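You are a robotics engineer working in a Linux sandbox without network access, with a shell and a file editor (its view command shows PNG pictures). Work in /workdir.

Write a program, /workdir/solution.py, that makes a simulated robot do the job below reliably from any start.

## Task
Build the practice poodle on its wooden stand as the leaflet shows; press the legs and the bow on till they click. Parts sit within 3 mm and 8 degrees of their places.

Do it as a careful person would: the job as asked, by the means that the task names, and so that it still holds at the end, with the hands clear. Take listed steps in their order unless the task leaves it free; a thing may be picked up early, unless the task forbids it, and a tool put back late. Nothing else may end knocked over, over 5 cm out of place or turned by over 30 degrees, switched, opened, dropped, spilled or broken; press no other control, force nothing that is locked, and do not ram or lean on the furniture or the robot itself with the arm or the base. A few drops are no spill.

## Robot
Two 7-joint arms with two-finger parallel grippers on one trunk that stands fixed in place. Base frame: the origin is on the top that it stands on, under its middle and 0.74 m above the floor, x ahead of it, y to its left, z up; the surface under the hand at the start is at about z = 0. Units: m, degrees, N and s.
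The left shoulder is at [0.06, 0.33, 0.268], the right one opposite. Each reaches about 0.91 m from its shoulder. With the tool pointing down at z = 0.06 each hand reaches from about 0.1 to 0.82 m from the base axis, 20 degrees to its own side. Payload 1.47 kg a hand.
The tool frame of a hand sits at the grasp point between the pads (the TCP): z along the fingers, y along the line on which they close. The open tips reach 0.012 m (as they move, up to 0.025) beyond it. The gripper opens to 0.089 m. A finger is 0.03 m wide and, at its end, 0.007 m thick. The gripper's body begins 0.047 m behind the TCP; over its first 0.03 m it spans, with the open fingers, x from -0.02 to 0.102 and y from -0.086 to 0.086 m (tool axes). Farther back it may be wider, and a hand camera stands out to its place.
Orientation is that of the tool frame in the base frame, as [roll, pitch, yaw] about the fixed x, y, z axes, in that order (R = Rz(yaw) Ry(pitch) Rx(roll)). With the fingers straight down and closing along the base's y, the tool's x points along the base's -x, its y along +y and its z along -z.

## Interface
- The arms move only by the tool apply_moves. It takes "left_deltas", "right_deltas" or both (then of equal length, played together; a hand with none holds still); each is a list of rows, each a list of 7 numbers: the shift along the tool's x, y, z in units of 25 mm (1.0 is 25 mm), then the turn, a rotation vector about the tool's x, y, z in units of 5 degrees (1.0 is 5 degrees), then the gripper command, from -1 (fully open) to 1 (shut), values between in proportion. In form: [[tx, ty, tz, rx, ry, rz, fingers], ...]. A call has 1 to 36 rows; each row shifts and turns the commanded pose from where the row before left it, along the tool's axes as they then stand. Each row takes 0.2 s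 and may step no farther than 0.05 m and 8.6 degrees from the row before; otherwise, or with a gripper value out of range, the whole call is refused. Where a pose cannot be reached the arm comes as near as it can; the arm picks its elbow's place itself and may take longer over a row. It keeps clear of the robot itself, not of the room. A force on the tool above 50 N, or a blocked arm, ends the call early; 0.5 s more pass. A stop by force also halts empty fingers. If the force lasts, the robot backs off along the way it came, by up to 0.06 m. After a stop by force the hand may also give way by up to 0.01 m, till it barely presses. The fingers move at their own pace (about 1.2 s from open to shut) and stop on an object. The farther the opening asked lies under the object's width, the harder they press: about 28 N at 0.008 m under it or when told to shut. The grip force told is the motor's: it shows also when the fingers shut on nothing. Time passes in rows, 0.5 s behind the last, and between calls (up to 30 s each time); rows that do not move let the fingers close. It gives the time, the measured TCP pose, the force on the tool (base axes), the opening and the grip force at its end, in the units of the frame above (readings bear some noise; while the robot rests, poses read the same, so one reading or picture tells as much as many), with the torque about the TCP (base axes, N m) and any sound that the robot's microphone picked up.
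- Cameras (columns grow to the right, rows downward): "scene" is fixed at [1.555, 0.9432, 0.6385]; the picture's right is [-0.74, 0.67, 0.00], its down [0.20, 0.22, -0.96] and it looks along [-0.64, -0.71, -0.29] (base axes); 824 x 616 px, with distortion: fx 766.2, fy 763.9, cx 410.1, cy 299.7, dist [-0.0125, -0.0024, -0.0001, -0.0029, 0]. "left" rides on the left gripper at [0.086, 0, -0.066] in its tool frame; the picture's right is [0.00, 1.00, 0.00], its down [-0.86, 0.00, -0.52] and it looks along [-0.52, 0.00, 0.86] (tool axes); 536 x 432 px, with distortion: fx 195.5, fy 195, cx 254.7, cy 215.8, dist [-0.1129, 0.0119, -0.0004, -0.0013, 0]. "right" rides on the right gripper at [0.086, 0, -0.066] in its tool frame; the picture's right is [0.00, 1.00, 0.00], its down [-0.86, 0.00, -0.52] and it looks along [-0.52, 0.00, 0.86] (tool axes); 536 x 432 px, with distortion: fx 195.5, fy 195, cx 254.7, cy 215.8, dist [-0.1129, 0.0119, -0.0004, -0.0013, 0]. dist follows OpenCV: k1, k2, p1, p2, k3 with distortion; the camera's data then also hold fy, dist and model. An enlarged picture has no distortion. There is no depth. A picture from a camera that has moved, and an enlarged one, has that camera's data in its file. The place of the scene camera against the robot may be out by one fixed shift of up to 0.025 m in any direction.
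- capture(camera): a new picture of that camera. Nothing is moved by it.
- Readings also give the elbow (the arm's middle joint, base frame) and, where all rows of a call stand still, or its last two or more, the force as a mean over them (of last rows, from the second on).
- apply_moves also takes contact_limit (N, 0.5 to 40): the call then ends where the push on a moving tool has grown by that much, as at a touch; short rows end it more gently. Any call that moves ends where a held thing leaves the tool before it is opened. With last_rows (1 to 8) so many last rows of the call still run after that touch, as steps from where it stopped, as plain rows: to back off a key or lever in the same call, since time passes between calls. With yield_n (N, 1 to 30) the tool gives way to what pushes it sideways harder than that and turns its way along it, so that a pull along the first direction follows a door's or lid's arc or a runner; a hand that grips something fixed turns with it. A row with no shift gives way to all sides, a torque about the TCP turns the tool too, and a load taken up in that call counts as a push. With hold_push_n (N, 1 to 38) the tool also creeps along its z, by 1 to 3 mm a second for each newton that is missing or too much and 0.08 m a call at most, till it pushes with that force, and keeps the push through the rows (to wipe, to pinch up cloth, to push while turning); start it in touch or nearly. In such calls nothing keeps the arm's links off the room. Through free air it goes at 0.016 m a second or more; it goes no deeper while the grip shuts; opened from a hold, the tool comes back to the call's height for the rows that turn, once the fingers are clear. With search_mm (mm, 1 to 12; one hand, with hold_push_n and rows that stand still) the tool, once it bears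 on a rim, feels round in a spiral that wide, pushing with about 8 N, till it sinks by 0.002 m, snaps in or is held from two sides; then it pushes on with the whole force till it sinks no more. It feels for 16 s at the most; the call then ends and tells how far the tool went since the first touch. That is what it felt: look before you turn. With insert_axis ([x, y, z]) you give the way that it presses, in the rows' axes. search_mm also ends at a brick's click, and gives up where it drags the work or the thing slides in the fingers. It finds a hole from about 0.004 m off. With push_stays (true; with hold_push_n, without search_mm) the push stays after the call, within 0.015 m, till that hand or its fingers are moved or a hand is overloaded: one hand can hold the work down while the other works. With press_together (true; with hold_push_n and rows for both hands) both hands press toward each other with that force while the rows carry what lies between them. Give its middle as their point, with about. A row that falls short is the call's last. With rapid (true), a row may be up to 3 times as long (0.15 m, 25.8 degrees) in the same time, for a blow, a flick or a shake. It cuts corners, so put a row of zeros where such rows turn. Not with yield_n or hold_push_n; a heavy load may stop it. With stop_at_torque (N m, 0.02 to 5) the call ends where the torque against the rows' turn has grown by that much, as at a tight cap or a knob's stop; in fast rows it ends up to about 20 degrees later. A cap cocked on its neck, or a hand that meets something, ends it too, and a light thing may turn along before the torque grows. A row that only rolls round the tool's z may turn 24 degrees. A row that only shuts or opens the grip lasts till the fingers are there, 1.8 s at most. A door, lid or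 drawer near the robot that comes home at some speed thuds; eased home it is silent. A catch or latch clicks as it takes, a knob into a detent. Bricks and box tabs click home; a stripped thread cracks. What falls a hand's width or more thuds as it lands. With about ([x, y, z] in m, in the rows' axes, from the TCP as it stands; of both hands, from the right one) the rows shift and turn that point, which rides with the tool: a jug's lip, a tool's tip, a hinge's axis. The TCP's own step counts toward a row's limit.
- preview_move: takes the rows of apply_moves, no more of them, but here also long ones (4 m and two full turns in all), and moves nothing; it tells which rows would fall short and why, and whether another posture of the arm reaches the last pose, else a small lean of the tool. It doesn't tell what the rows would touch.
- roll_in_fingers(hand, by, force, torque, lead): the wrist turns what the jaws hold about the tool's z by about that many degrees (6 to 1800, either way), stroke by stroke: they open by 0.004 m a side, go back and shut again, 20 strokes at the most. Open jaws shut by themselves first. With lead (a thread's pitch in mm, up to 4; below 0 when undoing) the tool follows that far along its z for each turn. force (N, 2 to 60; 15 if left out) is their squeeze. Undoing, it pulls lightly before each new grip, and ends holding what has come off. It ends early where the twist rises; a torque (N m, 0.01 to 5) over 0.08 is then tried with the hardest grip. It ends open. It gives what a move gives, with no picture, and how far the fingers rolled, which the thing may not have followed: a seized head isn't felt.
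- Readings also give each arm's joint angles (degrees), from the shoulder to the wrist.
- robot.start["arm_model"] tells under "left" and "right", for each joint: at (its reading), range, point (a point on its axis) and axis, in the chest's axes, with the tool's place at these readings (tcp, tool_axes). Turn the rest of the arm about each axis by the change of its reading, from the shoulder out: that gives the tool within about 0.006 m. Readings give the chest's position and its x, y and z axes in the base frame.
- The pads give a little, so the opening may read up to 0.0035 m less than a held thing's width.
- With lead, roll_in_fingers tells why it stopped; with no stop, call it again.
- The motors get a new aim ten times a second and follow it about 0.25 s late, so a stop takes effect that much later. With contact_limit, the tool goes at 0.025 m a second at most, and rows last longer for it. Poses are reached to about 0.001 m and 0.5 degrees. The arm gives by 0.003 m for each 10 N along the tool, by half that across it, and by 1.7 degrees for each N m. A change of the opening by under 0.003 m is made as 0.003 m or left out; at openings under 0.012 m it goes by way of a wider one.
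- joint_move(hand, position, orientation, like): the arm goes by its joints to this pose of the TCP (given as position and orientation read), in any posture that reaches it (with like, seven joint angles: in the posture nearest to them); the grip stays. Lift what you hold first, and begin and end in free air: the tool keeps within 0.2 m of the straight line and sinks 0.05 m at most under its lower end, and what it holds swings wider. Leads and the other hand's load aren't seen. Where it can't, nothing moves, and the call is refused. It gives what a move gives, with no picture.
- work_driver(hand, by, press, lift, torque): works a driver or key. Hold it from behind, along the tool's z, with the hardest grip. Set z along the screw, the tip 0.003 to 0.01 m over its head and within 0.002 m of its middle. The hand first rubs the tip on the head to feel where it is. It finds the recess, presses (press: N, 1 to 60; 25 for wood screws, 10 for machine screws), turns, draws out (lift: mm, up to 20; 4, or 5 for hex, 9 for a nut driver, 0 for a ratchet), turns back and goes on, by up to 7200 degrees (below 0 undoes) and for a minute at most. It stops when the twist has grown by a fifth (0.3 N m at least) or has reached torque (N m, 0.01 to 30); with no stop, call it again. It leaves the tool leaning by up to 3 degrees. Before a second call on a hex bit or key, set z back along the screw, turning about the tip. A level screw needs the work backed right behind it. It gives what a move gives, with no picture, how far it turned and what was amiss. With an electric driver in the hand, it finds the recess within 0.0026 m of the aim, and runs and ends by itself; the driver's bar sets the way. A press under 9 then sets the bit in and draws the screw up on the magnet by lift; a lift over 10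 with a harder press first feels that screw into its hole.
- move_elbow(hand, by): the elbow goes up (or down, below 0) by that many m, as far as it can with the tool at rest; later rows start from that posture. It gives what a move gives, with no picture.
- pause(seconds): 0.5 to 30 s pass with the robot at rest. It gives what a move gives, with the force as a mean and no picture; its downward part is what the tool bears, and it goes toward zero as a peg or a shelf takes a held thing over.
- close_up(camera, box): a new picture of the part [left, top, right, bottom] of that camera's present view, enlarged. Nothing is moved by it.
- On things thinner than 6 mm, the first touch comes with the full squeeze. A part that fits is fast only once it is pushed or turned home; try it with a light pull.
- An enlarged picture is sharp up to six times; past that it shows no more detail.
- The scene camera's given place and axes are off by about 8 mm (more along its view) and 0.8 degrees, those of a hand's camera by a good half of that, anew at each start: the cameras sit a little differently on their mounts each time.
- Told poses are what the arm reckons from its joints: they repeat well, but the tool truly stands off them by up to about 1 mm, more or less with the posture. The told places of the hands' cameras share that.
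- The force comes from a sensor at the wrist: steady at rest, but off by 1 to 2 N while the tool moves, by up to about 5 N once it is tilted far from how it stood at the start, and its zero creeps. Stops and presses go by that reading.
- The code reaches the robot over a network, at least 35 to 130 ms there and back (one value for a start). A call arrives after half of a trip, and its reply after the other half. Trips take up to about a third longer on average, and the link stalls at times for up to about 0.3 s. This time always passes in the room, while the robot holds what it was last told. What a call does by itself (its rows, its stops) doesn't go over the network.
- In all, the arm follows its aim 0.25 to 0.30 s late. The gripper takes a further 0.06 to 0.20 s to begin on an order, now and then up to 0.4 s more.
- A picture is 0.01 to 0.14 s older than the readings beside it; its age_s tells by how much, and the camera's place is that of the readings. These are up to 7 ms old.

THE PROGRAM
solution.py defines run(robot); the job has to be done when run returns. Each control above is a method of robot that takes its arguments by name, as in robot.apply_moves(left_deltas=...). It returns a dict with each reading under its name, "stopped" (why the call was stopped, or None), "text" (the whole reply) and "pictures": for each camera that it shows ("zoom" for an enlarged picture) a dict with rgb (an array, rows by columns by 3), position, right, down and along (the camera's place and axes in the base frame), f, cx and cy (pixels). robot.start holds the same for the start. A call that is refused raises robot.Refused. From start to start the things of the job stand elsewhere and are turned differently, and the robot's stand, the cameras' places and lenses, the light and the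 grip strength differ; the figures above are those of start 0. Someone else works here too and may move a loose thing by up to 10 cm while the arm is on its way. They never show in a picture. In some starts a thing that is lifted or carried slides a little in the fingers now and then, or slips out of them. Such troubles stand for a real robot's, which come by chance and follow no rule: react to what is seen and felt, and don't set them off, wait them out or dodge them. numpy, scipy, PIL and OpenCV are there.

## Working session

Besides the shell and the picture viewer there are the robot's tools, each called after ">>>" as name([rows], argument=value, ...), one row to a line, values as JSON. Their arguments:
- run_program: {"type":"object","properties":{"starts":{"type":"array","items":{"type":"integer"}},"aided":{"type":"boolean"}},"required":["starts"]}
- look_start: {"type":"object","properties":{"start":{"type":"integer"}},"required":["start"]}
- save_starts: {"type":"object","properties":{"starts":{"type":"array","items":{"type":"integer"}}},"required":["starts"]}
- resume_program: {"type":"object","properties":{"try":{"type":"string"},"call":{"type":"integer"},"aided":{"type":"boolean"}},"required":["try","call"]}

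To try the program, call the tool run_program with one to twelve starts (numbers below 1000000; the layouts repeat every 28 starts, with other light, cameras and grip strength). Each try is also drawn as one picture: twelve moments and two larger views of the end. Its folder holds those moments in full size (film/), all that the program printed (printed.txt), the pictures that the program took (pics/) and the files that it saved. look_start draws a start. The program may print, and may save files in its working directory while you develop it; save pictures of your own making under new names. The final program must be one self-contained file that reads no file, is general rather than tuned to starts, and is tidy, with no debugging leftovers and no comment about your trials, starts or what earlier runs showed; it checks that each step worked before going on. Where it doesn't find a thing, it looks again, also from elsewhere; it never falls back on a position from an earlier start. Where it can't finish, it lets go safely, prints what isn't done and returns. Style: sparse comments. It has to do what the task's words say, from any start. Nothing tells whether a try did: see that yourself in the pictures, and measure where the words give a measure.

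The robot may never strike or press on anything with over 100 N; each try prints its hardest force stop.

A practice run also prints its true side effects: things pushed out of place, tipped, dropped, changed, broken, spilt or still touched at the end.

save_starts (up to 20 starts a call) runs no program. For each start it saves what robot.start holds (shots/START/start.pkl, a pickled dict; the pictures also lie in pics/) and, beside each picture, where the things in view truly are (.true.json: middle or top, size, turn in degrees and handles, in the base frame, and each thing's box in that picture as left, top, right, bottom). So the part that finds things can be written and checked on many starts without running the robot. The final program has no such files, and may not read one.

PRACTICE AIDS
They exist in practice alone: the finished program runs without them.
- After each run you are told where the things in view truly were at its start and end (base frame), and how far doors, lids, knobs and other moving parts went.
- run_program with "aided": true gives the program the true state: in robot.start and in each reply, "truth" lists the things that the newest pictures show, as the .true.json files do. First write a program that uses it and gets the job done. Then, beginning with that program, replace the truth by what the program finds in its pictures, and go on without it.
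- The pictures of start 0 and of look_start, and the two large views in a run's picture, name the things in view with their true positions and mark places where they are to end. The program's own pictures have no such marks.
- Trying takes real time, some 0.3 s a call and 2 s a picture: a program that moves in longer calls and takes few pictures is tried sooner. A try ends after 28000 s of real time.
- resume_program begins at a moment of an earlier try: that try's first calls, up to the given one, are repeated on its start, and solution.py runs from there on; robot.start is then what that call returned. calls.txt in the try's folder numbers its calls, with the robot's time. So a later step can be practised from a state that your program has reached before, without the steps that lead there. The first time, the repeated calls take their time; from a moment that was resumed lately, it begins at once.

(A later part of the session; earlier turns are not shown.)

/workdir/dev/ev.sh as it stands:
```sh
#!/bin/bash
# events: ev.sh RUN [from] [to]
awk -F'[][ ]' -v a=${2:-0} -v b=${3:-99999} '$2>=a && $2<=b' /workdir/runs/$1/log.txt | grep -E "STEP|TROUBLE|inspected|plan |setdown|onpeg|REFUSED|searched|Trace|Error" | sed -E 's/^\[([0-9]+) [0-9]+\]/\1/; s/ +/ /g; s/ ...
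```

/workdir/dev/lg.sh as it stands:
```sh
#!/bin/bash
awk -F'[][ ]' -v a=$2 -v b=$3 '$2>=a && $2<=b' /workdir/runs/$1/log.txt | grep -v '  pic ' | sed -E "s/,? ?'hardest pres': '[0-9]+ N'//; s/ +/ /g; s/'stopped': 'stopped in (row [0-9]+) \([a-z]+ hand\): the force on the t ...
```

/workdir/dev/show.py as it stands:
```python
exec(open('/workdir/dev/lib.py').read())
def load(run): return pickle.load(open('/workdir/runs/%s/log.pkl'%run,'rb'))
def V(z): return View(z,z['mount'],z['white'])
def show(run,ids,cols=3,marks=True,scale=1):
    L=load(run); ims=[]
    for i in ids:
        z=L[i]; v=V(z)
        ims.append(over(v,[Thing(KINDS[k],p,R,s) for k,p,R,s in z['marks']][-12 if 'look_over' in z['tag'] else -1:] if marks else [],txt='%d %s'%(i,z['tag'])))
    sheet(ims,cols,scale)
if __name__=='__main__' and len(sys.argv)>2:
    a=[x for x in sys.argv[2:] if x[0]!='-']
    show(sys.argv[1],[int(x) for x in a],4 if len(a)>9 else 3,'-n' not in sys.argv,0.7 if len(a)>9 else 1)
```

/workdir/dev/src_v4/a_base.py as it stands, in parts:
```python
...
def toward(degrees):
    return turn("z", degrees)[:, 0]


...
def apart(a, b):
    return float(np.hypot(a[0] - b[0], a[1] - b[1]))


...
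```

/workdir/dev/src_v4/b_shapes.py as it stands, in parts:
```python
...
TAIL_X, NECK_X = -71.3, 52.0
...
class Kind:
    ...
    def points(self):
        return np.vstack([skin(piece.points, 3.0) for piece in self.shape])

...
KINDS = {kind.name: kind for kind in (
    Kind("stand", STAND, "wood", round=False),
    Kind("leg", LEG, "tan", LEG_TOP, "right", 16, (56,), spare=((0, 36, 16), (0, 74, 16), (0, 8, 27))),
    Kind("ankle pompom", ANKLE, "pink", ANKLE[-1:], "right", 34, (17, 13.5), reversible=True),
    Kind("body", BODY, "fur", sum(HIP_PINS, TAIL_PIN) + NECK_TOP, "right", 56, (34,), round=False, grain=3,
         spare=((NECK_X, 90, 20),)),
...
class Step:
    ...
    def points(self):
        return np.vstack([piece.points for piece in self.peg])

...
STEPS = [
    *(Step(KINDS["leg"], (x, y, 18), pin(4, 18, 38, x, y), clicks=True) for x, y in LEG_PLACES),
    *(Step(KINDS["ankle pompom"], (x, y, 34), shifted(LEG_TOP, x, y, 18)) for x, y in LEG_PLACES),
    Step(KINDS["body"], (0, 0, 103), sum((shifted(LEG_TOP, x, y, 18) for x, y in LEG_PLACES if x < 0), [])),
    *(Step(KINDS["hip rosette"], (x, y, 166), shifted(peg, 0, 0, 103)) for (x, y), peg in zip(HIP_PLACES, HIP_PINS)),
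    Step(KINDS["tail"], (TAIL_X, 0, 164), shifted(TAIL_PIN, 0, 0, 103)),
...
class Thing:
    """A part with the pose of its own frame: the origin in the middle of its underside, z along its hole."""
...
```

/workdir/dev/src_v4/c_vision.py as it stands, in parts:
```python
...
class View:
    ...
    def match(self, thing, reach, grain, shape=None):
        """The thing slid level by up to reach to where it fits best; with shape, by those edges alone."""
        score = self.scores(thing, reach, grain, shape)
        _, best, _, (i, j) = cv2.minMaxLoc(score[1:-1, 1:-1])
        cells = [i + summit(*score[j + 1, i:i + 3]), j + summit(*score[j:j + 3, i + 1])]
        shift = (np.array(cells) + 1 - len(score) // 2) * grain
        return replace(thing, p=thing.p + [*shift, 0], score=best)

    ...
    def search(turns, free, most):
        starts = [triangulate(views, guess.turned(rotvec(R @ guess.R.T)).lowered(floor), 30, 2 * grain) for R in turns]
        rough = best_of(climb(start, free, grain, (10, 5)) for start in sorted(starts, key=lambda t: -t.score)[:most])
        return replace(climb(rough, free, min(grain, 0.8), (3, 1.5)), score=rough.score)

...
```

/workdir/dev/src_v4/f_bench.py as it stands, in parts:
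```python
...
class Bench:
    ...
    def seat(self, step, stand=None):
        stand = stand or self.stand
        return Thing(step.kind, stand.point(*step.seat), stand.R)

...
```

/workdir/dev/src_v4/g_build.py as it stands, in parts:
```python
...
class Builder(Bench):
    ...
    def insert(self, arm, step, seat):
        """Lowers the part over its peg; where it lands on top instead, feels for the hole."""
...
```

View /workdir/runs/030_start34/film.png

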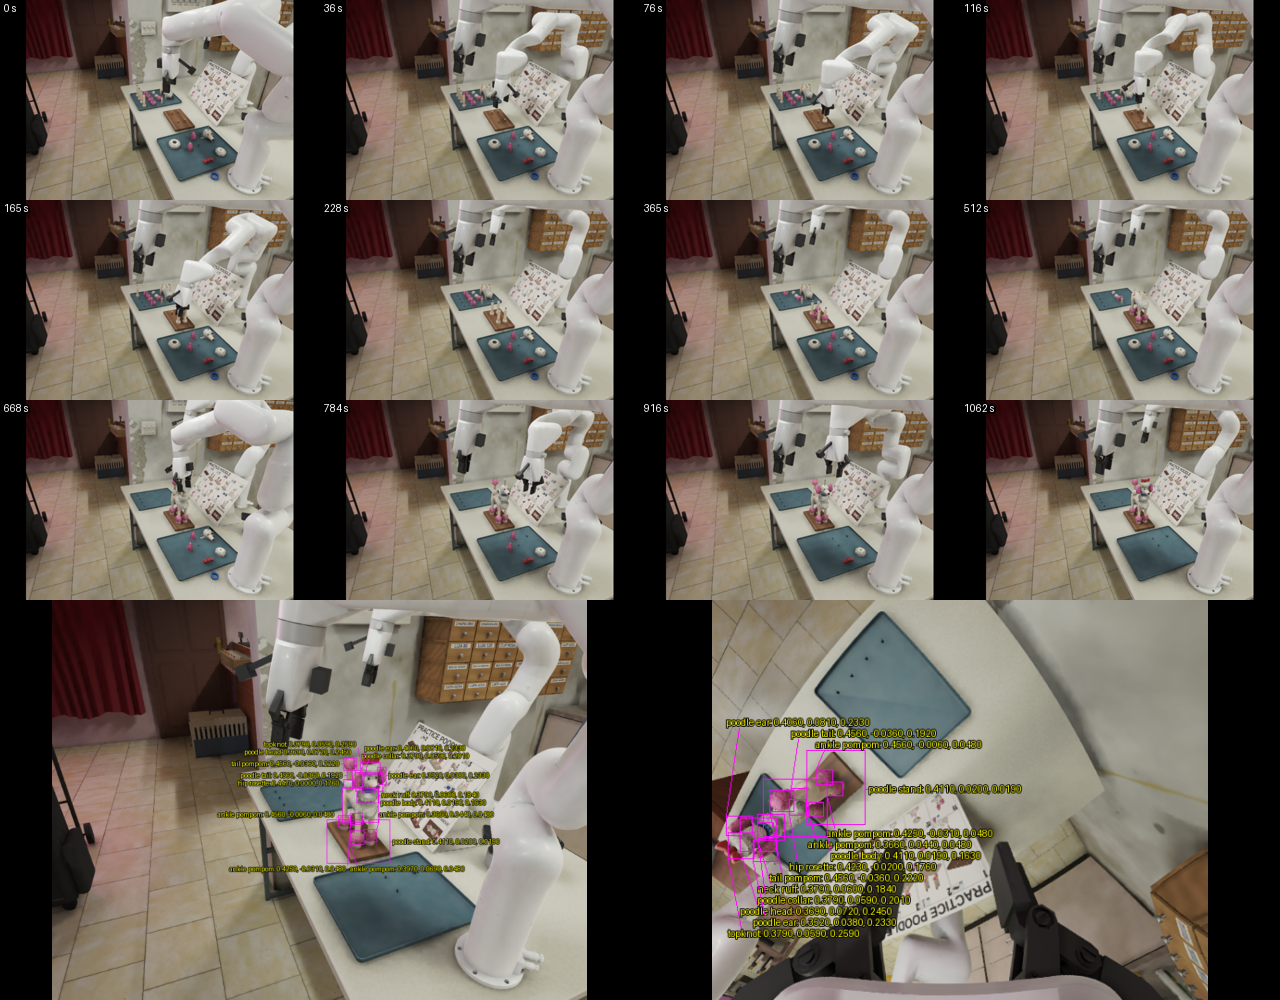

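```bash
cd /workdir && dev/lg.sh 030_start34 441 449 260; echo; dev/lg.sh 030_start34 546 553 260; echo;  dev/lg.sh 030_start34 561 571 220
```

```text
[441 670] plan right 0 8.0 [13.5 -0. 29.3] clear [4.6, 4.5] tilt 0.0
[442 674] l joint 0 [480.5 330.6 419.8] [180.0, -9.7, -0.1] F [0.3, 0.2, 0.4] w 64.4 0.0 [0, -17, 0, 105, 0, 81, 0] 
[443 675] r apply 1  [ 479.6 -330.5 419.8] [179.9, -10.0, 0.1] F [-0.3, 0.3, 0.1] w 41.8 0.0 [-20, -18, 16, 106, 5, 81, -5] 
[444 682] r joint 0 [172.4 356.1 116.8] [179.8, 24.0, -15.2] F [0.4, 0.3, 0.1] w 41.8 0.0 [72, 54, 0, 55, 24, 72, 80] 
[445 683] r apply 1  [174. 356.9 78.7] [179.9, 24.0, -15.2] F [0.0, 0.2, -0.1] w 41.8 0.1 [72, 57, 1, 57, 24, 68, 78] 
[446 683] seen 146 meas | collar [171.5 356.2 0. ] 0.0 s0.82
[446 683] seen 146 mark | collar [171.2 356.2 0. ] 0.0 s0.78
[447 685] r apply 2  [173.1 356.6 75.9] [179.9, 24.0, -15.2] F [0.1, 0.3, 0.1] w 41.8 0.1 [72, 57, 1, 57, 24, 67, 78] {'right hand o': "row 1 (row 1: the arm would meet the robot's body; short by "}
[447 685] TROUBLE the right arm fell short
[448 687] r apply 5  [173.4 356.4 115.5] [179.9, 24.0, -15.2] F [0.0, 0.4, -0.1] w 41.8 0.1 [72, 54, 1, 55, 24, 71, 80] 
[448 687] STEP 14 collar
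[449 690] r apply 5  [173.1 356.2 156.1] [179.9, 24.0, -15.2] F [0.1, 0.6, 0.1] w 41.8 0.0 [72, 53, 1, 51, 23, 76, 82] 

[546 859] plan right 0 2.5 [10. 0. 27.3] clear [8.5, 12.0] tilt 0.0
[547 867] l joint 0 [478.7 329.7 420.3] [-180.0, -10.0, -0.1] F [0.9, 0.4, 0.2] w 14.8 0.0 [0, -17, 0, 106, 0, 81, 0] 
[548 870] r apply 1  [ 479.6 -329.8 420.5] [179.9, -10.1, 0.0] F [-0.1, 0.4, 0.2] w 54.4 0.1 [-20, -18, 16, 105, 5, 81, -4] 
[549 872] r joint 0 [137.2 134. 266. ] [179.9, 0.1, 74.8] F [-0.4, 0.2, -0.2] w 54.4 0.0 [46, -1, 34, 111, 0, 69, 5] 
[550 872] seen 178 meas | topknot [157. 217.4 4. ] 0.0 s0.80
[550 872] seen 178 mark | topknot [157.1 217.5 4. ] 0.0 s0.93
[551 875] r apply 16  [145.6 171.3 260.8] [179.9, 0.1, 74.8] F [-0.1, 0.3, 0.2] w 54.4 0.1 [47, 7, 35, 103, -4, 70, 9] {'right hand o': 'row 4 (row 4: the arm would meet the other arm; short by 0.0'}
[551 875] TROUBLE the right arm fell short
[552 876] r apply 5  [145.5 171.7 300.9] [179.9, 0.1, 74.8] F [0.0, 0.2, 0.0] w 54.4 0.1 [47, 7, 35, 97, -4, 76, 8] 
[552 876] STEP 18 topknot
[553 879] r joint 0 [358.2 -31.5 419. ] [-180.0, -10.0, 45.0] F [0.1, 0.6, 0.4] w 54.4 0.0 [-19, -28, 45, 104, 23, 86, -19] 

[561 888] plan right 0 0.0 [ 0. 0. 27.3] clear [5.4, 13.6] tilt 0.0
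[562 902] l apply 7  [177.2 199.7 176. ] [-179.9, 24.0, -48.1] F [-0.4, 0.5, 0.7] w 88.9 0.1 [46, -35, 1, 155, 0, 84, 0] 
[563 905] l joint 0 [480. 329.3 420.1] [180.0, -9.9, -0.1] F [0.0, 0.5, 0.1] w 88.9 0.0 [0, -17, 0, 106, 0, 81, 0] 
[564 906] r apply 1  [ 480.2 -330.2 419.7] [-180.0, -10.2, 0.1] F [-0.3, 0.5, 0.4] w 54.4 0.0 [-20, -18, 16, 106, 6, 81, -5] 
[565 906] REFUSED joint_move it found no way there; nothing moved {'hand': 'right', 'position': [0.15969236756408012, 0.21797107566938295, 0.26590144506658747], 'orientation': [180.0, -0.0, 75.0], 'like': [79.65655850496
[566 911] r joint 0 [ 492. -179. 394.7] [-177.9, -8.2, 18.9] F [0.1, 0.3, 0.4] w 54.4 0.0 [3, -10, 12, 102, 4, 79, -3] 
[567 912] r joint 0 [443.2 -18.8 358.9] [-177.6, -5.3, 37.4] F [-0.2, 0.8, 0.5] w 54.4 0.0 [25, -1, 11, 98, 2, 77, 0] 
[568 914] r joint 0 [329.7 122.6 315.4] [-178.2, -2.5, 55.9] F [-0.2, 0.5, 0.3] w 54.4 0.0 [54, 7, 4, 94, 1, 75, 2] 
[569 914] REFUSED joint_move it found no way there; nothing moved {'hand': 'right', 'position': [0.15969236756408012, 0.21797107566938295, 0.26590144506658747], 'orientation': [180.0, -0.0, 75.0], 'like': [79.65655850496
[569 914] TROUBLE joint_move was refused: it found no way there; nothing moved
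[570 916] r apply 5  [329.7 123.4 355.2] [-178.1, -2.6, 55.9] F [0.0, 0.3, 0.2] w 54.4 0.1 [54, 7, 4, 87, 1, 82, 2] 
[570 916] STEP 18 topknot
[571 918] r joint 0 [358.1 -31. 418.8] [-179.9, -10.1, 45.2] F [-0.2, 0.5, 0.4] w 54.4 0.0 [-19, -29, 45, 104, 24, 86, -20] 
```

```bash
cd /workdir && for r in 48 52 47 49; do dev/ev.sh 030_start$r | grep -A1 " T " | cut -c1-330; done; grep -B40 "TROUBLE" runs/030_start48/log.txt | grep -E "seen|TROUB" | cut -c1-250;  grep -B40 "TROUBLE" runs/030_start52/log.txt | grep -E "seen|TROUB" | cut -c1-250
```

```text
265 STEP 8 body; 268 plan right 0 0.0 [8. -0. 49] clear [24, 24] tilt 0.0; 282 REFUSED joint_move it found no way there; nothing moved {'hand': 'right', 'position': ; 294 REFUSED joint_move it found no way there; nothing moved {'hand': 'right', 'position': ; 309 T the place for the body was not found; 312 setdown [476 -191 4. ] 
323 STEP 8 body; 327 plan right 0 0.0 [8. 0. 49] clear [15, 24] tilt 0.0
282 STEP 10 hip rosette; 284 plan right 0 0.0 [0. 0. 27] clear [12, 5.1] tilt 0.0; 308 T the place for the hip rosette was not found; 311 setdown [463 -269 4. ] [0.5 0.2 0.1]; 322 I [464 -269 14 ] tilt 0.0 sunk 0.0 0.88 
322 STEP 10 hip rosette; 326 plan right 0 0.0 [-0. -0. 27] clear [24, 5.2] tilt 0.0
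264 STEP 9 hip rosette; 266 plan right 0 0.0 [0. 0. 27] clear [7.7, 6.0] tilt 0.0; 271 T the hip rosette has moved
272 STEP 9 hip rosette; 285 I [387 -336 14 ] tilt 0.0 sunk 0.0 0.89 ; 285 plan left 0 2.75 [-1.9 -0. 29] clear [24, 6.5] tilt 0.0
284 STEP 9 hip rosette; 286 plan right 0 0.0 [0. 0. 27] clear [8.7, 6.0] tilt 0.0; 291 T the hip rosette has moved
292 STEP 9 hip rosette; 305 I [658 -199 14 ] tilt 0.0 sunk 0.0 0.88 ; 305 plan right 0 0.0 [0. 0. 27] clear [18, 6.0] tilt 0.0
[287 423]   seen 88 stand | stand [781.6  37.8   0. ] 89.5 s0.34 | stand [781.3  51.5   0. ] 89.2 s0.13 | stand [781.4  51.2   0. ] -90.7 s0.13
[287 423]   seen 88 stand | stand [457.5 277.2   0. ] -2.5 s0.22 | stand [457.9 278.4   0. ] 177.8 s0.20 | stand [457.7 278.3   0. ] -2.3 s0.19
[289 425]   seen 89 stand | stand [497.7  98.7   0. ] 90.6 s0.79 | stand [497.4  97.    0. ] 90.5 s0.74 | stand [497.4  97.    0. ] -89.5 s0.74
[291 429]   seen 90 track | stand [498.7  94.    0. ] 90.2 s0.30
[292 429]   seen 91 peg [-5.7  3.7] | stand [492.3  98.8   0. ] 90.8 s0.07
[299 439]   seen 92 stand | stand [780.8  32.7   0. ] 90.1 s0.36 | stand [781.3  51.2   0. ] 89.3 s0.13 | stand [781.4  50.9   0. ] -90.7 s0.13
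[299 439]   seen 92 stand | stand [457.9 276.9   0. ] -2.4 s0.22 | stand [458.  278.1   0. ] 177.8 s0.20 | stand [457.7 278.2   0. ] -1.9 s0.19
[301 441]   seen 93 stand | stand [497.7  98.4   0. ] 90.6 s0.79 | stand [497.4  96.7   0. ] 90.5 s0.74 | stand [497.4  96.7   0. ] -89.6 s0.75
[303 446]   seen 94 track | stand [498.8  93.8   0. ] 90.2 s0.30
[304 446]   seen 95 peg [-5.7  1.7] | stand [492.4  96.8   0. ] 90.8 s0.07
[307 453]   seen 96 stand | stand [780.6  32.6   0. ] 90.1 s0.34 | stand [780.9  51.6   0. ] 89.4 s0.13 | stand [780.9  51.1   0. ] -90.6 s0.13
[307 453]   seen 96 stand | stand [457.3 278.1   0. ] -2.7 s0.22 | stand [457.5 278.9   0. ] 177.4 s0.20 | stand [457.4 279.    0. ] -2.9 s0.19
[309 456]   seen 97 stand | stand [497.7  98.4   0. ] 90.6 s0.77 | stand [497.4  96.8   0. ] 90.5 s0.74 | stand [497.4  96.8   0. ] -89.5 s0.74
[309 456] TROUBLE the place for the body was not found
[282 386]   seen 92 check [ 0.8 -0.6] 0.0  | hip rosette [512.4 -20.  166. ] 12.9 s0.50
[287 390]   seen 94 meas | hip rosette [ 547.9 -371.8    4. ] 0.0 s0.69
[289 392]   seen 95 confirm [-0.2 -0.6 -0. ] 0.71  | hip rosette [ 547.8 -371.2    4. ] 0.0 s0.71
[291 394]   seen 96 confirm [ 0.1 -0.7 -0. ] 0.62  | hip rosette [ 548.  -371.1    4. ] 0.0 s0.62
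[295 402]   seen 97 peg [0.6 0.1] | stand [528.9  18.    0. ] 87.9 s0.27
[298 407]   seen 98 stand | stand [526.5  18.3   0. ] 88.3 s0.45 | stand [528.2  18.4   0. ] 88.1 s0.58 | stand [527.5  18.5   0. ] -91.7 s0.42
[300 409]   seen 99 peg [0.5 0.3] | stand [528.8  18.1   0. ] 87.9 s0.30
[303 413]   seen 100 stand | stand [526.4  18.1   0. ] 88.3 s0.46 | stand [528.   18.4   0. ] 88.1 s0.61 | stand [527.3  18.5   0. ] -91.8 s0.43
[305 415]   seen 101 peg [0.7 0.3] | stand [528.9  18.2   0. ] 87.9 s0.26
[308 419]   seen 102 stand | stand [526.1  18.2   0. ] 88.3 s0.45 | stand [527.8  18.5   0. ] 88.1 s0.59 | stand [527.1  18.6   0. ] -91.7 s0.43
[308 419] TROUBLE the place for the hip rosette was not found
```

```bash
cd /workdir && python dev/show.py 030_start48 83 84 85 86 87 88 91 97 && cp v/a.png v/b.png; python dev/show.py 030_start52 90 91 97 99 101 110 111 112; dev/lg.sh 030_start48 268 288 200;  grep -E "seen (10[5-9]|11[0-3]) " runs/030_start52/log.txt | cut -c1-150
```

```text
[268 395] plan right 0 0.0 [ 8. -0. 49.6] clear [24.9, 24.9] tilt 0.0
[269 397] r apply 1  [ 465.5 -226.7 419.5] [179.9, -10.0, 14.2] F [0.3, -0.2, -0.3] w 65.3 0.1 [-19, -20, 26, 106, 10, 82, -8] 
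[270 400] r joint 0 [ 441.6 -137.6 181.2] [180.0, 0.0, -89.2] F [-0.5, -0.4, -0.5] w 65.3 0.1 [-2, -5, 28, 130, 3, 54, 113] 
[271 400] seen 83 meas | body [ 442. -224.9 4. ] 90.3 s0.71
[271 400] seen 83 mark | body [ 442.1 -225.2 4. ] 90.2 s0.57
[272 403] r apply 7  [ 442. -217.4 151.8] [-180.0, 0.0, -89.7] F [0.1, -0.1, -0.3] w 65.3 0.0 [0, -7, 16, 138, 3, 48, 103] 
[273 403] seen 84 confirm [-0.5 0.1 -0. ] 0.64 | body [ 442. -224.7 4. ] 90.2 s0.64
[274 407] r apply 20 {cl5} [ 442.2 -216.8 53.2] [-180.0, 0.0, -89.7] F [0.0, -0.1, -0.3] w 65.3 0.0 [0, 5, 16, 143, -3, 30, 108] 
[275 407] seen 85 confirm [-0.5 0.1 -0. ] 0.48 | body [ 442. -224.6 4. ] 90.2 s0.48
[276 409] r apply 1  [ 442.3 -216.8 53.5] [-179.9, 0.0, -89.7] F [0.8, 0.0, 0.0] w 55.7 23.8 [0, 5, 16, 143, -3, 30, 108] 
[276 409] hold [ 0.4 0.4 -0.1] 55.7
[277 412] r apply 10  [ 442.2 -216.8 229.2] [-180.0, 0.0, -89.8] F [0.0, 0.0, -1.8] w 55.7 24.0 [0, -14, 15, 130, 4, 62, 102] 
[278 414] r joint 0 [497.6 103.9 227.7] [-179.9, 0.0, -89.2] F [0.0, -0.2, -2.0] w 55.7 24.5 [44, 29, 0, 77, 0, 73, 134] 
[279 414] seen 86 track | stand [499.1 94.5 0. ] 90.2 s0.31
[280 414] seen 87 peg [-7.2 3.7] | stand [490.9 98.7 0. ] 90.8 s0.06
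[281 417] r apply 10  [497.6 103.9 379.8] [-179.9, 0.0, -89.2] F [0.2, -0.1, -1.8] w 55.7 23.4 [44, 43, 0, 28, 0, 108, 134] 
[282 417] REFUSED joint_move it found no way there; nothing moved {'hand': 'right', 'position': [0.40853059814107856, 0.009140280663062732, 0.4195520311189857], 'orientation': [180.0, -10.0, 44.129996
[283 419] r joint 0 [501.8 70.8 411.7] [-177.9, 5.3, -56.6] F [0.0, -0.2, -1.8] w 55.7 23.7 [37, 31, 5, 44, 2, 101, 99] 
[284 420] r joint 0 [482.1 45.7 435. ] [-171.6, 3.9, -23.2] F [-0.1, 0.0, -1.3] w 55.7 24.0 [27, 19, 15, 60, 2, 95, 65] 
[285 422] r joint 0 [446.4 26.7 439.9] [-170.9, -4.6, 10.1] F [0.1, 0.0, -1.9] w 55.7 23.8 [23, 6, 18, 77, 3, 88, 31] 
[286 423] r joint 0 [408.3 9.2 419. ] [-180.0, -9.8, 44.2] F [-0.1, -0.1, -1.7] w 55.7 23.7 [9, -5, 32, 93, 3, 81, -2] 
[287 423] seen 88 stand | stand [781.6 37.8 0. ] 89.5 s0.34 | stand [781.3 51.5 0. ] 89.2 s0.13 | stand [781.4 51.2 0. ] -90.7 s0.13
[287 423] seen 88 stand | stand [457.5 277.2 0. ] -2.5 s0.22 | stand [457.9 278.4 0. ] 177.8 s0.20 | stand [457.7 278.3 0. ] -2.3 s0.19
[288 425] r joint 0 [ 479.6 -331. 420.1] [180.0, -9.9, -0.1] F [0.6, -0.2, -1.7] w 55.7 23.9 [-21, -18, 16, 105, 6, 82, -5] 
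[322 438]   seen 105  | hip rosette [ 464.2 -269.2    4. ] 0.0 s0.88
[322 438]   seen 106  | hip rosette [ 464.2 -269.2    4. ] 0.0 s0.88
[324 445]   seen 107 stand | stand [526.2  18.1   0. ] 88.3 s0.45 | stand [527.7  18.1   0. ] 88.1 s0.58 | stand [527.1  18.3   0. ] -91.7 s0.43
[329 451]   seen 109 meas | hip rosette [ 464.4 -269.4    4. ] 0.0 s0.66
[331 453]   seen 110 confirm [-0.2 -0.2  0. ] 0.73  | hip rosette [ 464.1 -269.2    4. ] 0.0 s0.73
[333 455]   seen 111 confirm [-0.3 -0.8  0. ] 0.59  | hip rosette [ 463.8 -268.7    4. ] 0.0 s0.59
[337 462]   seen 112 peg [0.4 0.1] | stand [528.6  18.    0. ] 87.9 s0.42
[339 464]   seen 113 peg [0.4 0.3] | stand [528.6  18.2   0. ] 87.9 s0.51
```

View /workdir/v/b.png

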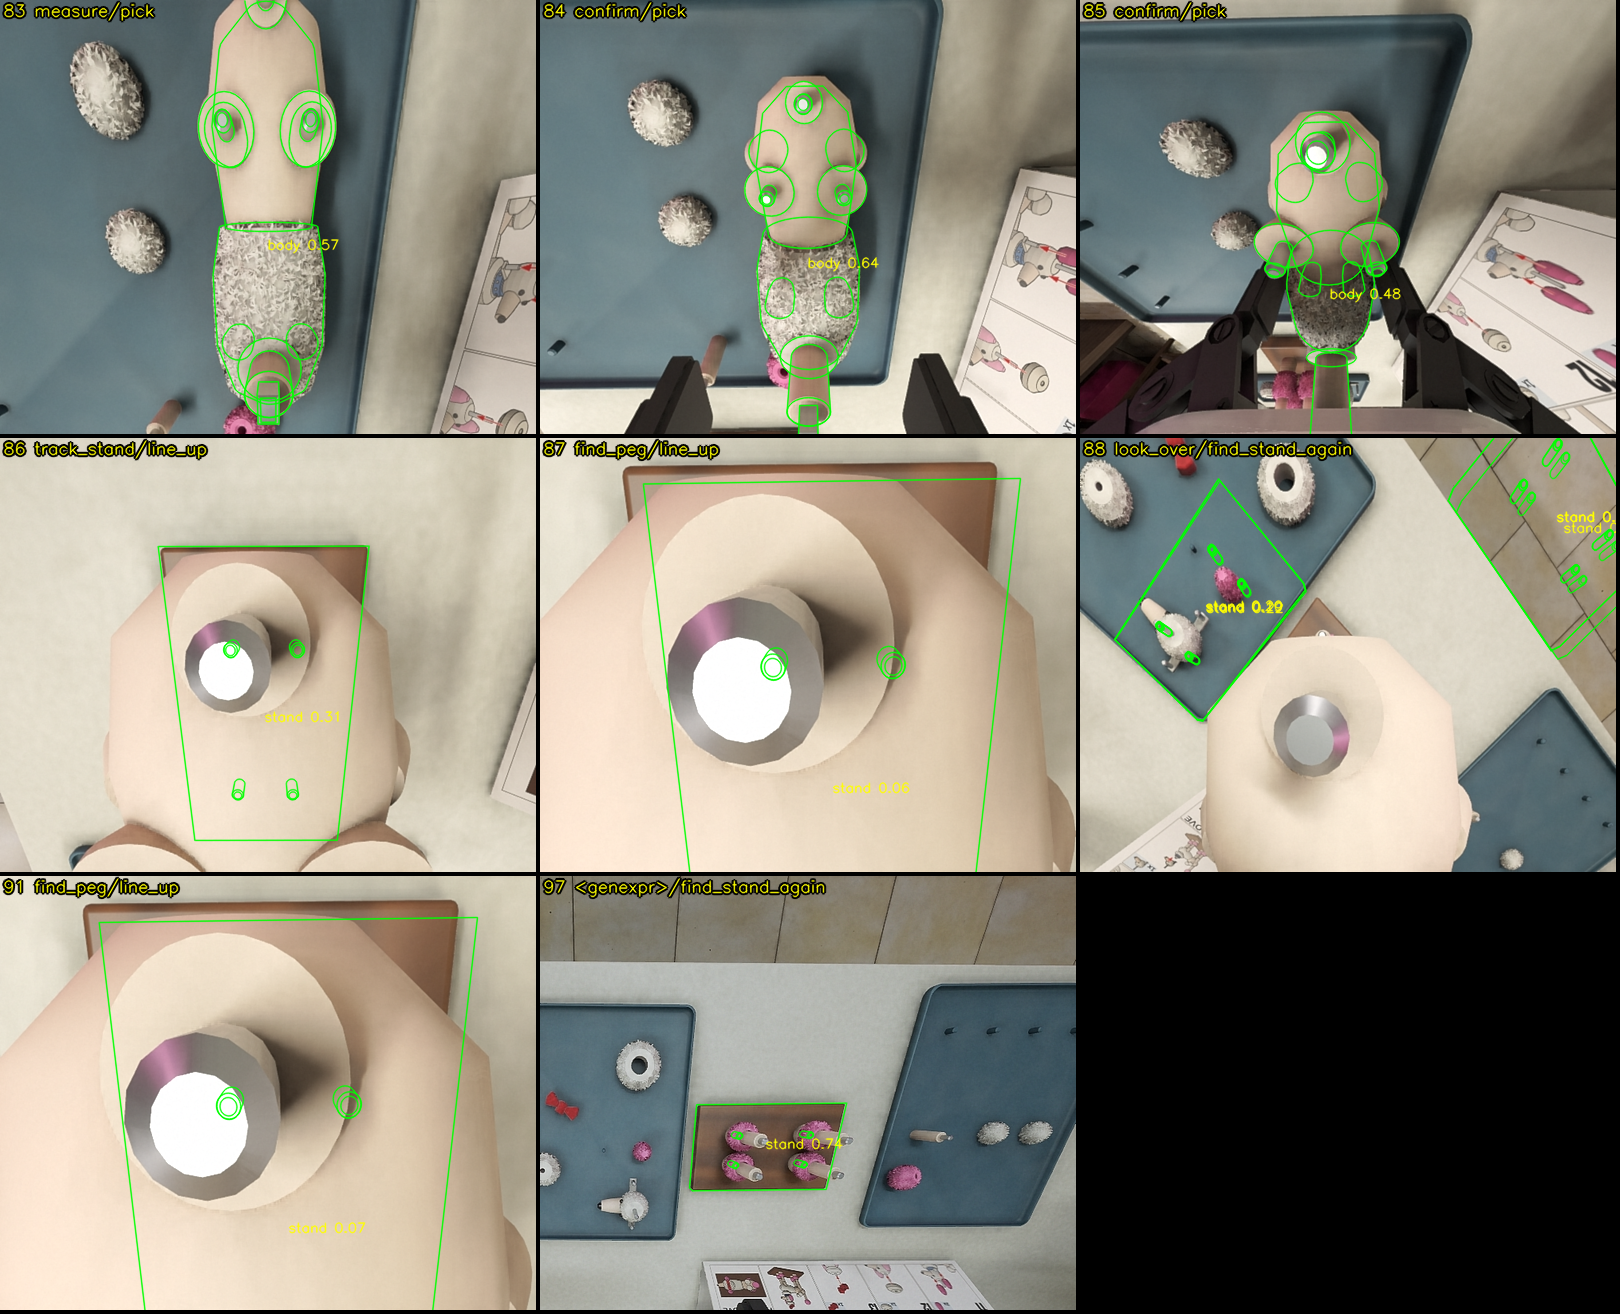

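View /workdir/v/a.png

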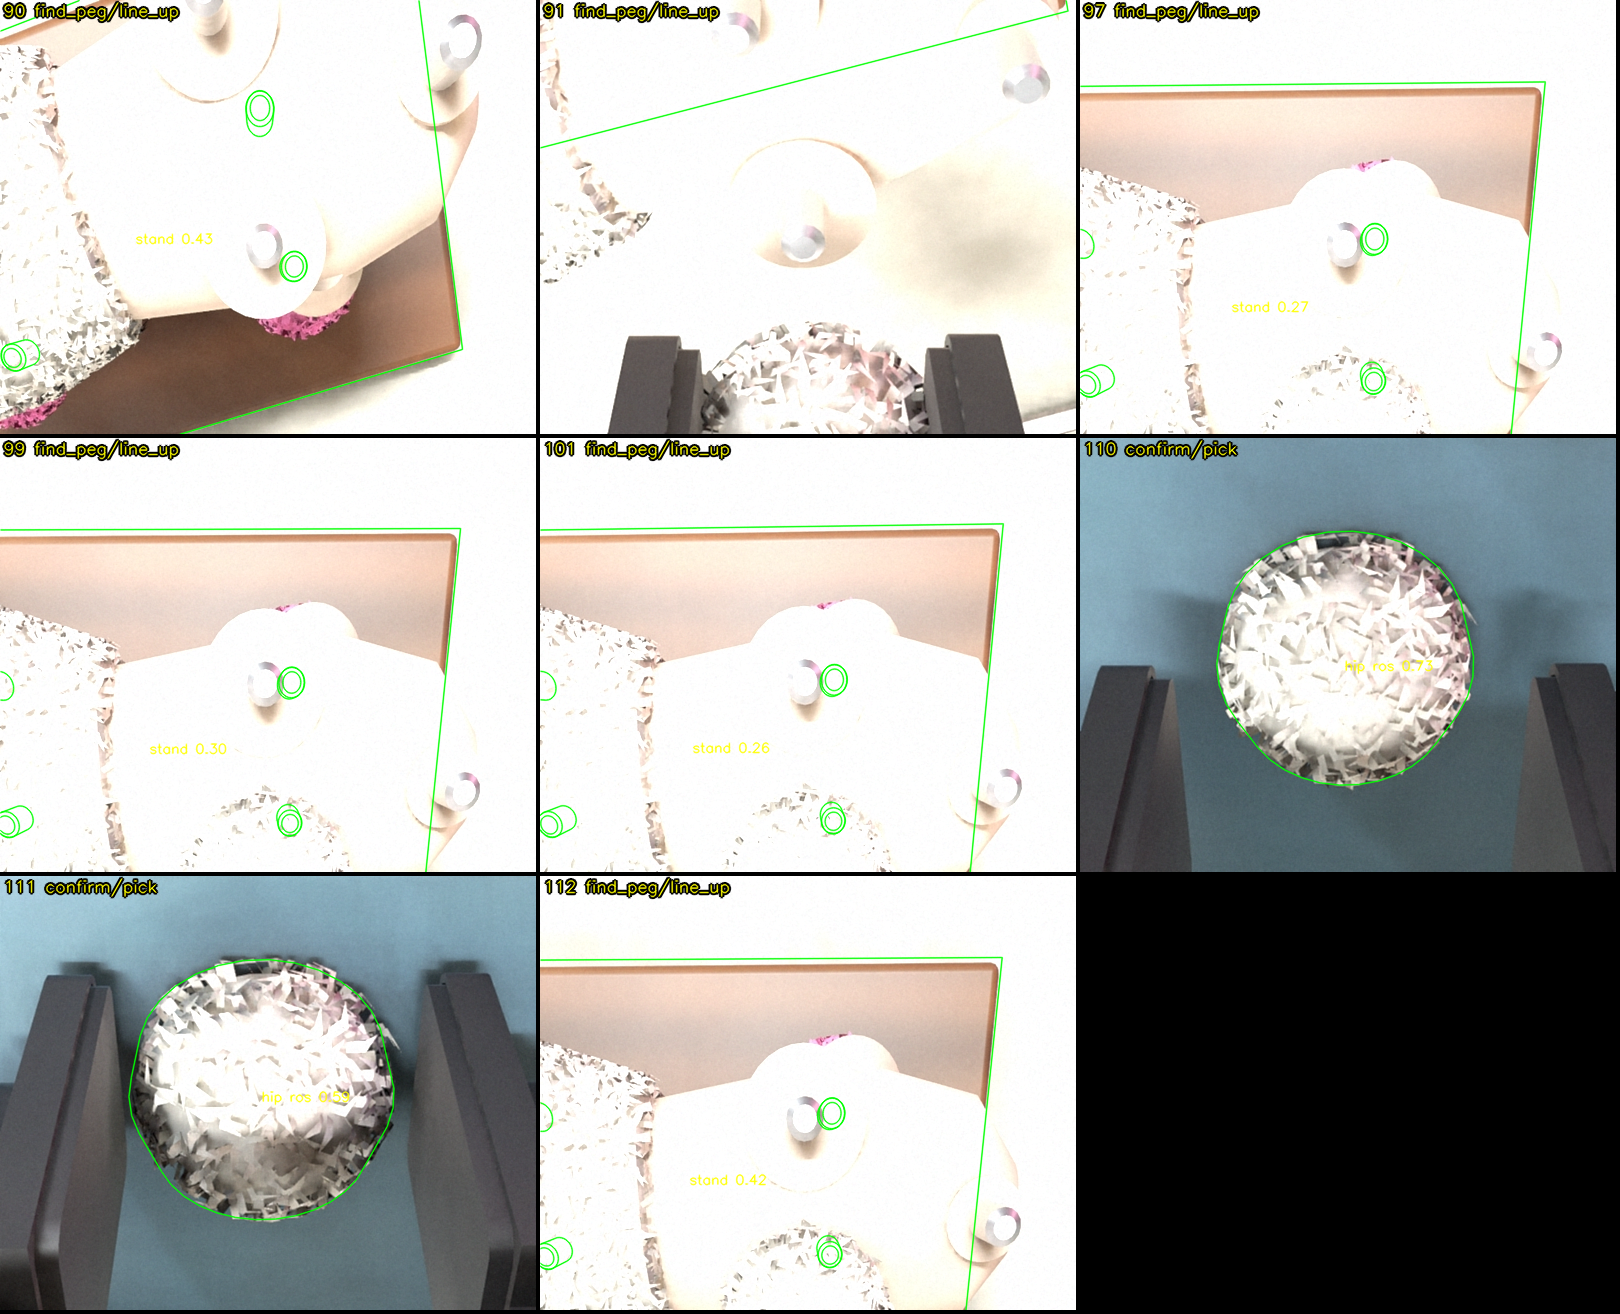

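```bash
cd /workdir && cat dev/show.py | head -40; cat > dev/pegs.py <<'EOF'
import sys; sys.path.insert(0,'/workdir/dev')
from show import *
import re,collections
res=collections.defaultdict(list); neg=collections.defaultdict(list)
rng=np.random.default_rng(0)
for run in sys.argv[1:]:
    L=load(run); step=None; first=True
    for line in open(f'/workdir/runs/{run}/log.txt'):
        m=re.search(r'STEP (\d+)',line)
        if m: step=STEPS[int(m[1])]; prev=-5
        m=re.search(r'seen (\d+) peg',line)
        if m:
            i=int(m[1])
            if i==prev+1: continue
            prev=i
            v=V(L[i]); k,p,R,s=L[i]['marks'][0]; t=Thing(KINDS[k],p,R)
            top=step.points[:,2].max()
            tip=[pc for pc in step.peg if pc.points[:,2].min()>top-1.5]
            if step.peg is not None and step.seat[0]==NECK_X and step.seat[2]<210: tip=step.peg[1:]
            a=v.match(t,1,0.2,tip)
            res[step.kind.name].append((round(s,2),round(a.score,2),round(apart(a.p,t.p),1),run[-2:],i))
            w=replace(t,p=t.p+12*toward(rng.uniform(0,360))); w=v.match(v.match(w,5,0.5,step.peg),1,0.2,step.peg)
            neg[step.kind.name].append((round(w.score,2),round(v.match(w,1,0.2,tip).score,2)))
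for k in res:
    print(k,'pos',sorted(res[k])[:5],'\n    min tip',sorted(x[1] for x in res[k])[:5],'neg whole',sorted(x[0] for x in neg[k])[-3:],'neg tip',sorted(x[1] for x in neg[k])[-3:])
EOF
python dev/pegs.py $(cd runs; ls -d 030_*)
```

```text
exec(open('/workdir/dev/lib.py').read())
def load(run): return pickle.load(open('/workdir/runs/%s/log.pkl'%run,'rb'))
def V(z): return View(z,z['mount'],z['white'])
def show(run,ids,cols=3,marks=True,scale=1):
    L=load(run); ims=[]
    for i in ids:
        z=L[i]; v=V(z)
        ims.append(over(v,[Thing(KINDS[k],p,R,s) for k,p,R,s in z['marks']][-12 if 'look_over' in z['tag'] else -1:] if marks else [],txt='%d %s'%(i,z['tag'])))
    sheet(ims,cols,scale)
if __name__=='__main__' and len(sys.argv)>2:
    a=[x for x in sys.argv[2:] if x[0]!='-']
    show(sys.argv[1],[int(x) for x in a],4 if len(a)>9 else 3,'-n' not in sys.argv,0.7 if len(a)>9 else 1)
leg pos [(0.62, 0.63, 0.0, '52', 27), (0.63, 0.65, 0.0, '52', 19), (0.66, 0.67, 0.0, '52', 43), (0.66, 0.68, 0.0, '52', 35), (0.72, 0.74, 0.0, '45', 27)] 
    min tip [0.63, 0.65, 0.67, 0.68, 0.74] neg whole [0.28, 0.29, 0.32] neg tip [0.29, 0.3, 0.32]
ankle pompom pos [(0.47, 0.51, 0.1, '52', 67), (0.57, 0.6, 0.0, '52', 51), (0.64, 0.61, 0.0, '52', 59), (0.67, 0.66, 0.0, '52', 75), (0.72, 0.79, 0.1, '38', 67)] 
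    min tip [0.51, 0.6, 0.61, 0.66, 0.74] neg whole [0.27, 0.31, 0.32] neg tip [0.33, 0.33, 0.36]
body pos [(0.06, 0.02, 1.1, '48', 87), (0.07, 0.02, 0.6, '48', 95), (0.07, 0.03, 1.2, '48', 91), (0.57, 0.51, 0.0, '52', 83), (0.71, 0.66, 0.0, '39', 83)] 
    min tip [0.02, 0.02, 0.03, 0.51, 0.66] neg whole [0.13, 0.14, 0.14] neg tip [0.15, 0.16, 0.19]
hip rosette pos [(0.26, 0.42, 0.1, '52', 101), (0.27, 0.46, 0.0, '52', 97), (0.3, 0.48, 0.1, '52', 99), (0.42, 0.57, 0.0, '52', 112), (0.43, 0.49, 0.1, '52', 90)] 
    min tip [0.42, 0.46, 0.48, 0.49, 0.57] neg whole [0.23, 0.23, 0.25] neg tip [0.18, 0.19, 0.19]
tail pos [(0.65, 0.66, 0.0, '27', 104), (0.66, 0.72, 0.0, '39', 104), (0.67, 0.66, 0.0, '52', 119), (0.68, 0.73, 0.1, '47', 112), (0.68, 0.75, 0.0, '51', 104)] 
    min tip [0.66, 0.66, 0.71, 0.71, 0.72] neg whole [0.14, 0.15, 0.15] neg tip [0.11, 0.15, 0.16]
tail pompom pos [(0.51, 0.58, 0.1, '52', 126), (0.63, 0.73, 0.0, '45', 111), (0.68, 0.77, 0.0, '51', 111), (0.69, 0.75, 0.0, '47', 119), (0.7, 0.68, 0.0, '27', 111)] 
    min tip [0.58, 0.68, 0.72, 0.72, 0.73] neg whole [0.17, 0.18, 0.18] neg tip [0.15, 0.17, 0.19]
neck ruff pos [(0.7, 0.77, 0.0, '29', 126), (0.7, 0.83, 0.0, '34', 142), (0.7, 0.85, 0.0, '27', 118), (0.72, 0.87, 0.0, '49', 130), (0.73, 0.87, 0.0, '52', 133)] 
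    min tip [0.77, 0.83, 0.85, 0.87, 0.87] neg whole [0.18, 0.21, 0.22] neg tip [0.24, 0.24, 0.28]
collar pos [(0.57, 0.53, 0.0, '34', 153), (0.78, 0.81, 0.0, '29', 133), (0.78, 0.85, 0.0, '27', 125), (0.81, 0.86, 0.0, '38', 133), (0.81, 0.87, 0.0, '47', 133)] 
    min tip [0.53, 0.81, 0.85, 0.86, 0.87] neg whole [0.25, 0.25, 0.28] neg tip [0.28, 0.38, 0.39]
head pos [(0.87, 0.85, 0.0, '29', 140), (0.88, 0.84, 0.0, '27', 132), (0.89, 0.85, 0.0, '34', 160), (0.89, 0.88, 0.0, '49', 144), (0.89, 0.88, 0.0, '52', 147)] 
    min tip [0.84, 0.85, 0.85, 0.87, 0.88] neg whole [0.27, 0.28, 0.28] neg tip [0.36, 0.36, 0.37]
ear pos [(0.38, 0.39, 0.0, '38', 154), (0.38, 0.39, 0.1, '38', 156), (0.38, 0.39, 0.1, '38', 158), (0.61, 0.62, 0.0, '27', 146), (0.65, 0.64, 0.0, '49', 151)] 
    min tip [0.39, 0.39, 0.39, 0.62, 0.64] neg whole [0.21, 0.22, 0.53] neg tip [0.22, 0.22, 0.65]
topknot pos [(0.5, 0.41, 0.0, '34', 187), (0.66, 0.73, 0.0, '29', 161), (0.67, 0.69, 0.0, '38', 165), (0.68, 0.67, 0.0, '27', 153), (0.69, 0.71, 0.0, '45', 153)] 
    min tip [0.41, 0.67, 0.69, 0.71, 0.71] neg whole [0.15, 0.17, 0.18] neg tip [0.18, 0.21, 0.24]
bow pos [(0.57, 0.49, 0.1, '34', 202), (0.58, 0.5, 0.1, '50', 160), (0.58, 0.51, 0.1, '38', 172), (0.59, 0.53, 0.1, '39', 160), (0.59, 0.54, 0.0, '49', 172)] 
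    min tip [0.49, 0.5, 0.5, 0.51, 0.51] neg whole [0.22, 0.23, 0.24] neg tip [0.34, 0.36, 0.38]
```

```bash
cd /workdir && python dev/show.py 030_start38 147 154 159 -n; cp v/a.png v/b.png; python dev/show.py 030_start34 153 187 202 -n;  python -c "
import cv2,numpy as np
cv2.imwrite('v/a.png',np.vstack([cv2.imread('v/b.png'),cv2.imread('v/a.png')]))"; grep -hE "seen [0-9]+ peg" runs/030_*/log.txt | sed -E 's/.*peg \[ *([-0-9.]+) +([-0-9.]+) *\].* s([0-9.]+)/\1 \2 \3/' | awk '{d=sqrt($1*$1+$2*$2); if($3>0.25) h[int(d*2)/2]++} END{for(k in h) print k,h[k]}' | sort -n | tr '\n' ';'; echo; for k in meas confirm check; do echo -n "$k lowest: "; grep -E "seen [0-9]+ $k" runs/030_*/log.txt | sed -E 's/runs.030_start([0-9]+).*seen ([0-9]+).*\| ([a-z ]+) \[.* s([-0-9.]+)/\4 \3 \1:\2/' | sort -n | head -14 | tr '\n' ';'; echo; done
```

```text
0 65;0.5 207;1 92;1.5 33;2 26;2.5 15;3 11;3.5 10;4 1;4.5 1;5 2;5.5 1;
meas lowest: 0.45 body 52:79;0.61 topknot 47:158;0.62 leg 52:39;0.62 tail 52:116;0.65 leg 52:31;0.66 hip rosette 52:109;0.66 leg 52:15;0.68 leg 52:23;0.69 hip rosette 52:87;0.69 hip rosette 52:94;0.70 body 45:79;0.70 head 27:129;0.70 head 39:129;0.71 body 27:79;
confirm lowest: 0.01 ankle pompom 34:48;0.03 ankle pompom 29:64;0.07 hip rosette 49:92;0.11 hip rosette 38:88;0.14 hip rosette 47:88;0.31 ankle pompom 34:89;0.33 ankle pompom 34:88;0.36 topknot 34:186;0.45 collar 34:152;0.46 body 27:81;0.47 body 34:105;0.47 body 38:81;0.47 body 52:81;0.48 body 45:81;
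check lowest: 0.24 leg 52:45;0.31 leg 47:37;0.32 leg 52:21;0.34 head 27:134;0.34 leg 52:37;0.35 head 39:134;0.35 tail 52:121;0.36 ankle pompom 34:61;0.36 leg 27:37;0.36 leg 52:29;0.37 ankle pompom 34:69;0.37 leg 27:45;0.38 head 38:142;0.38 leg 49:41;
```

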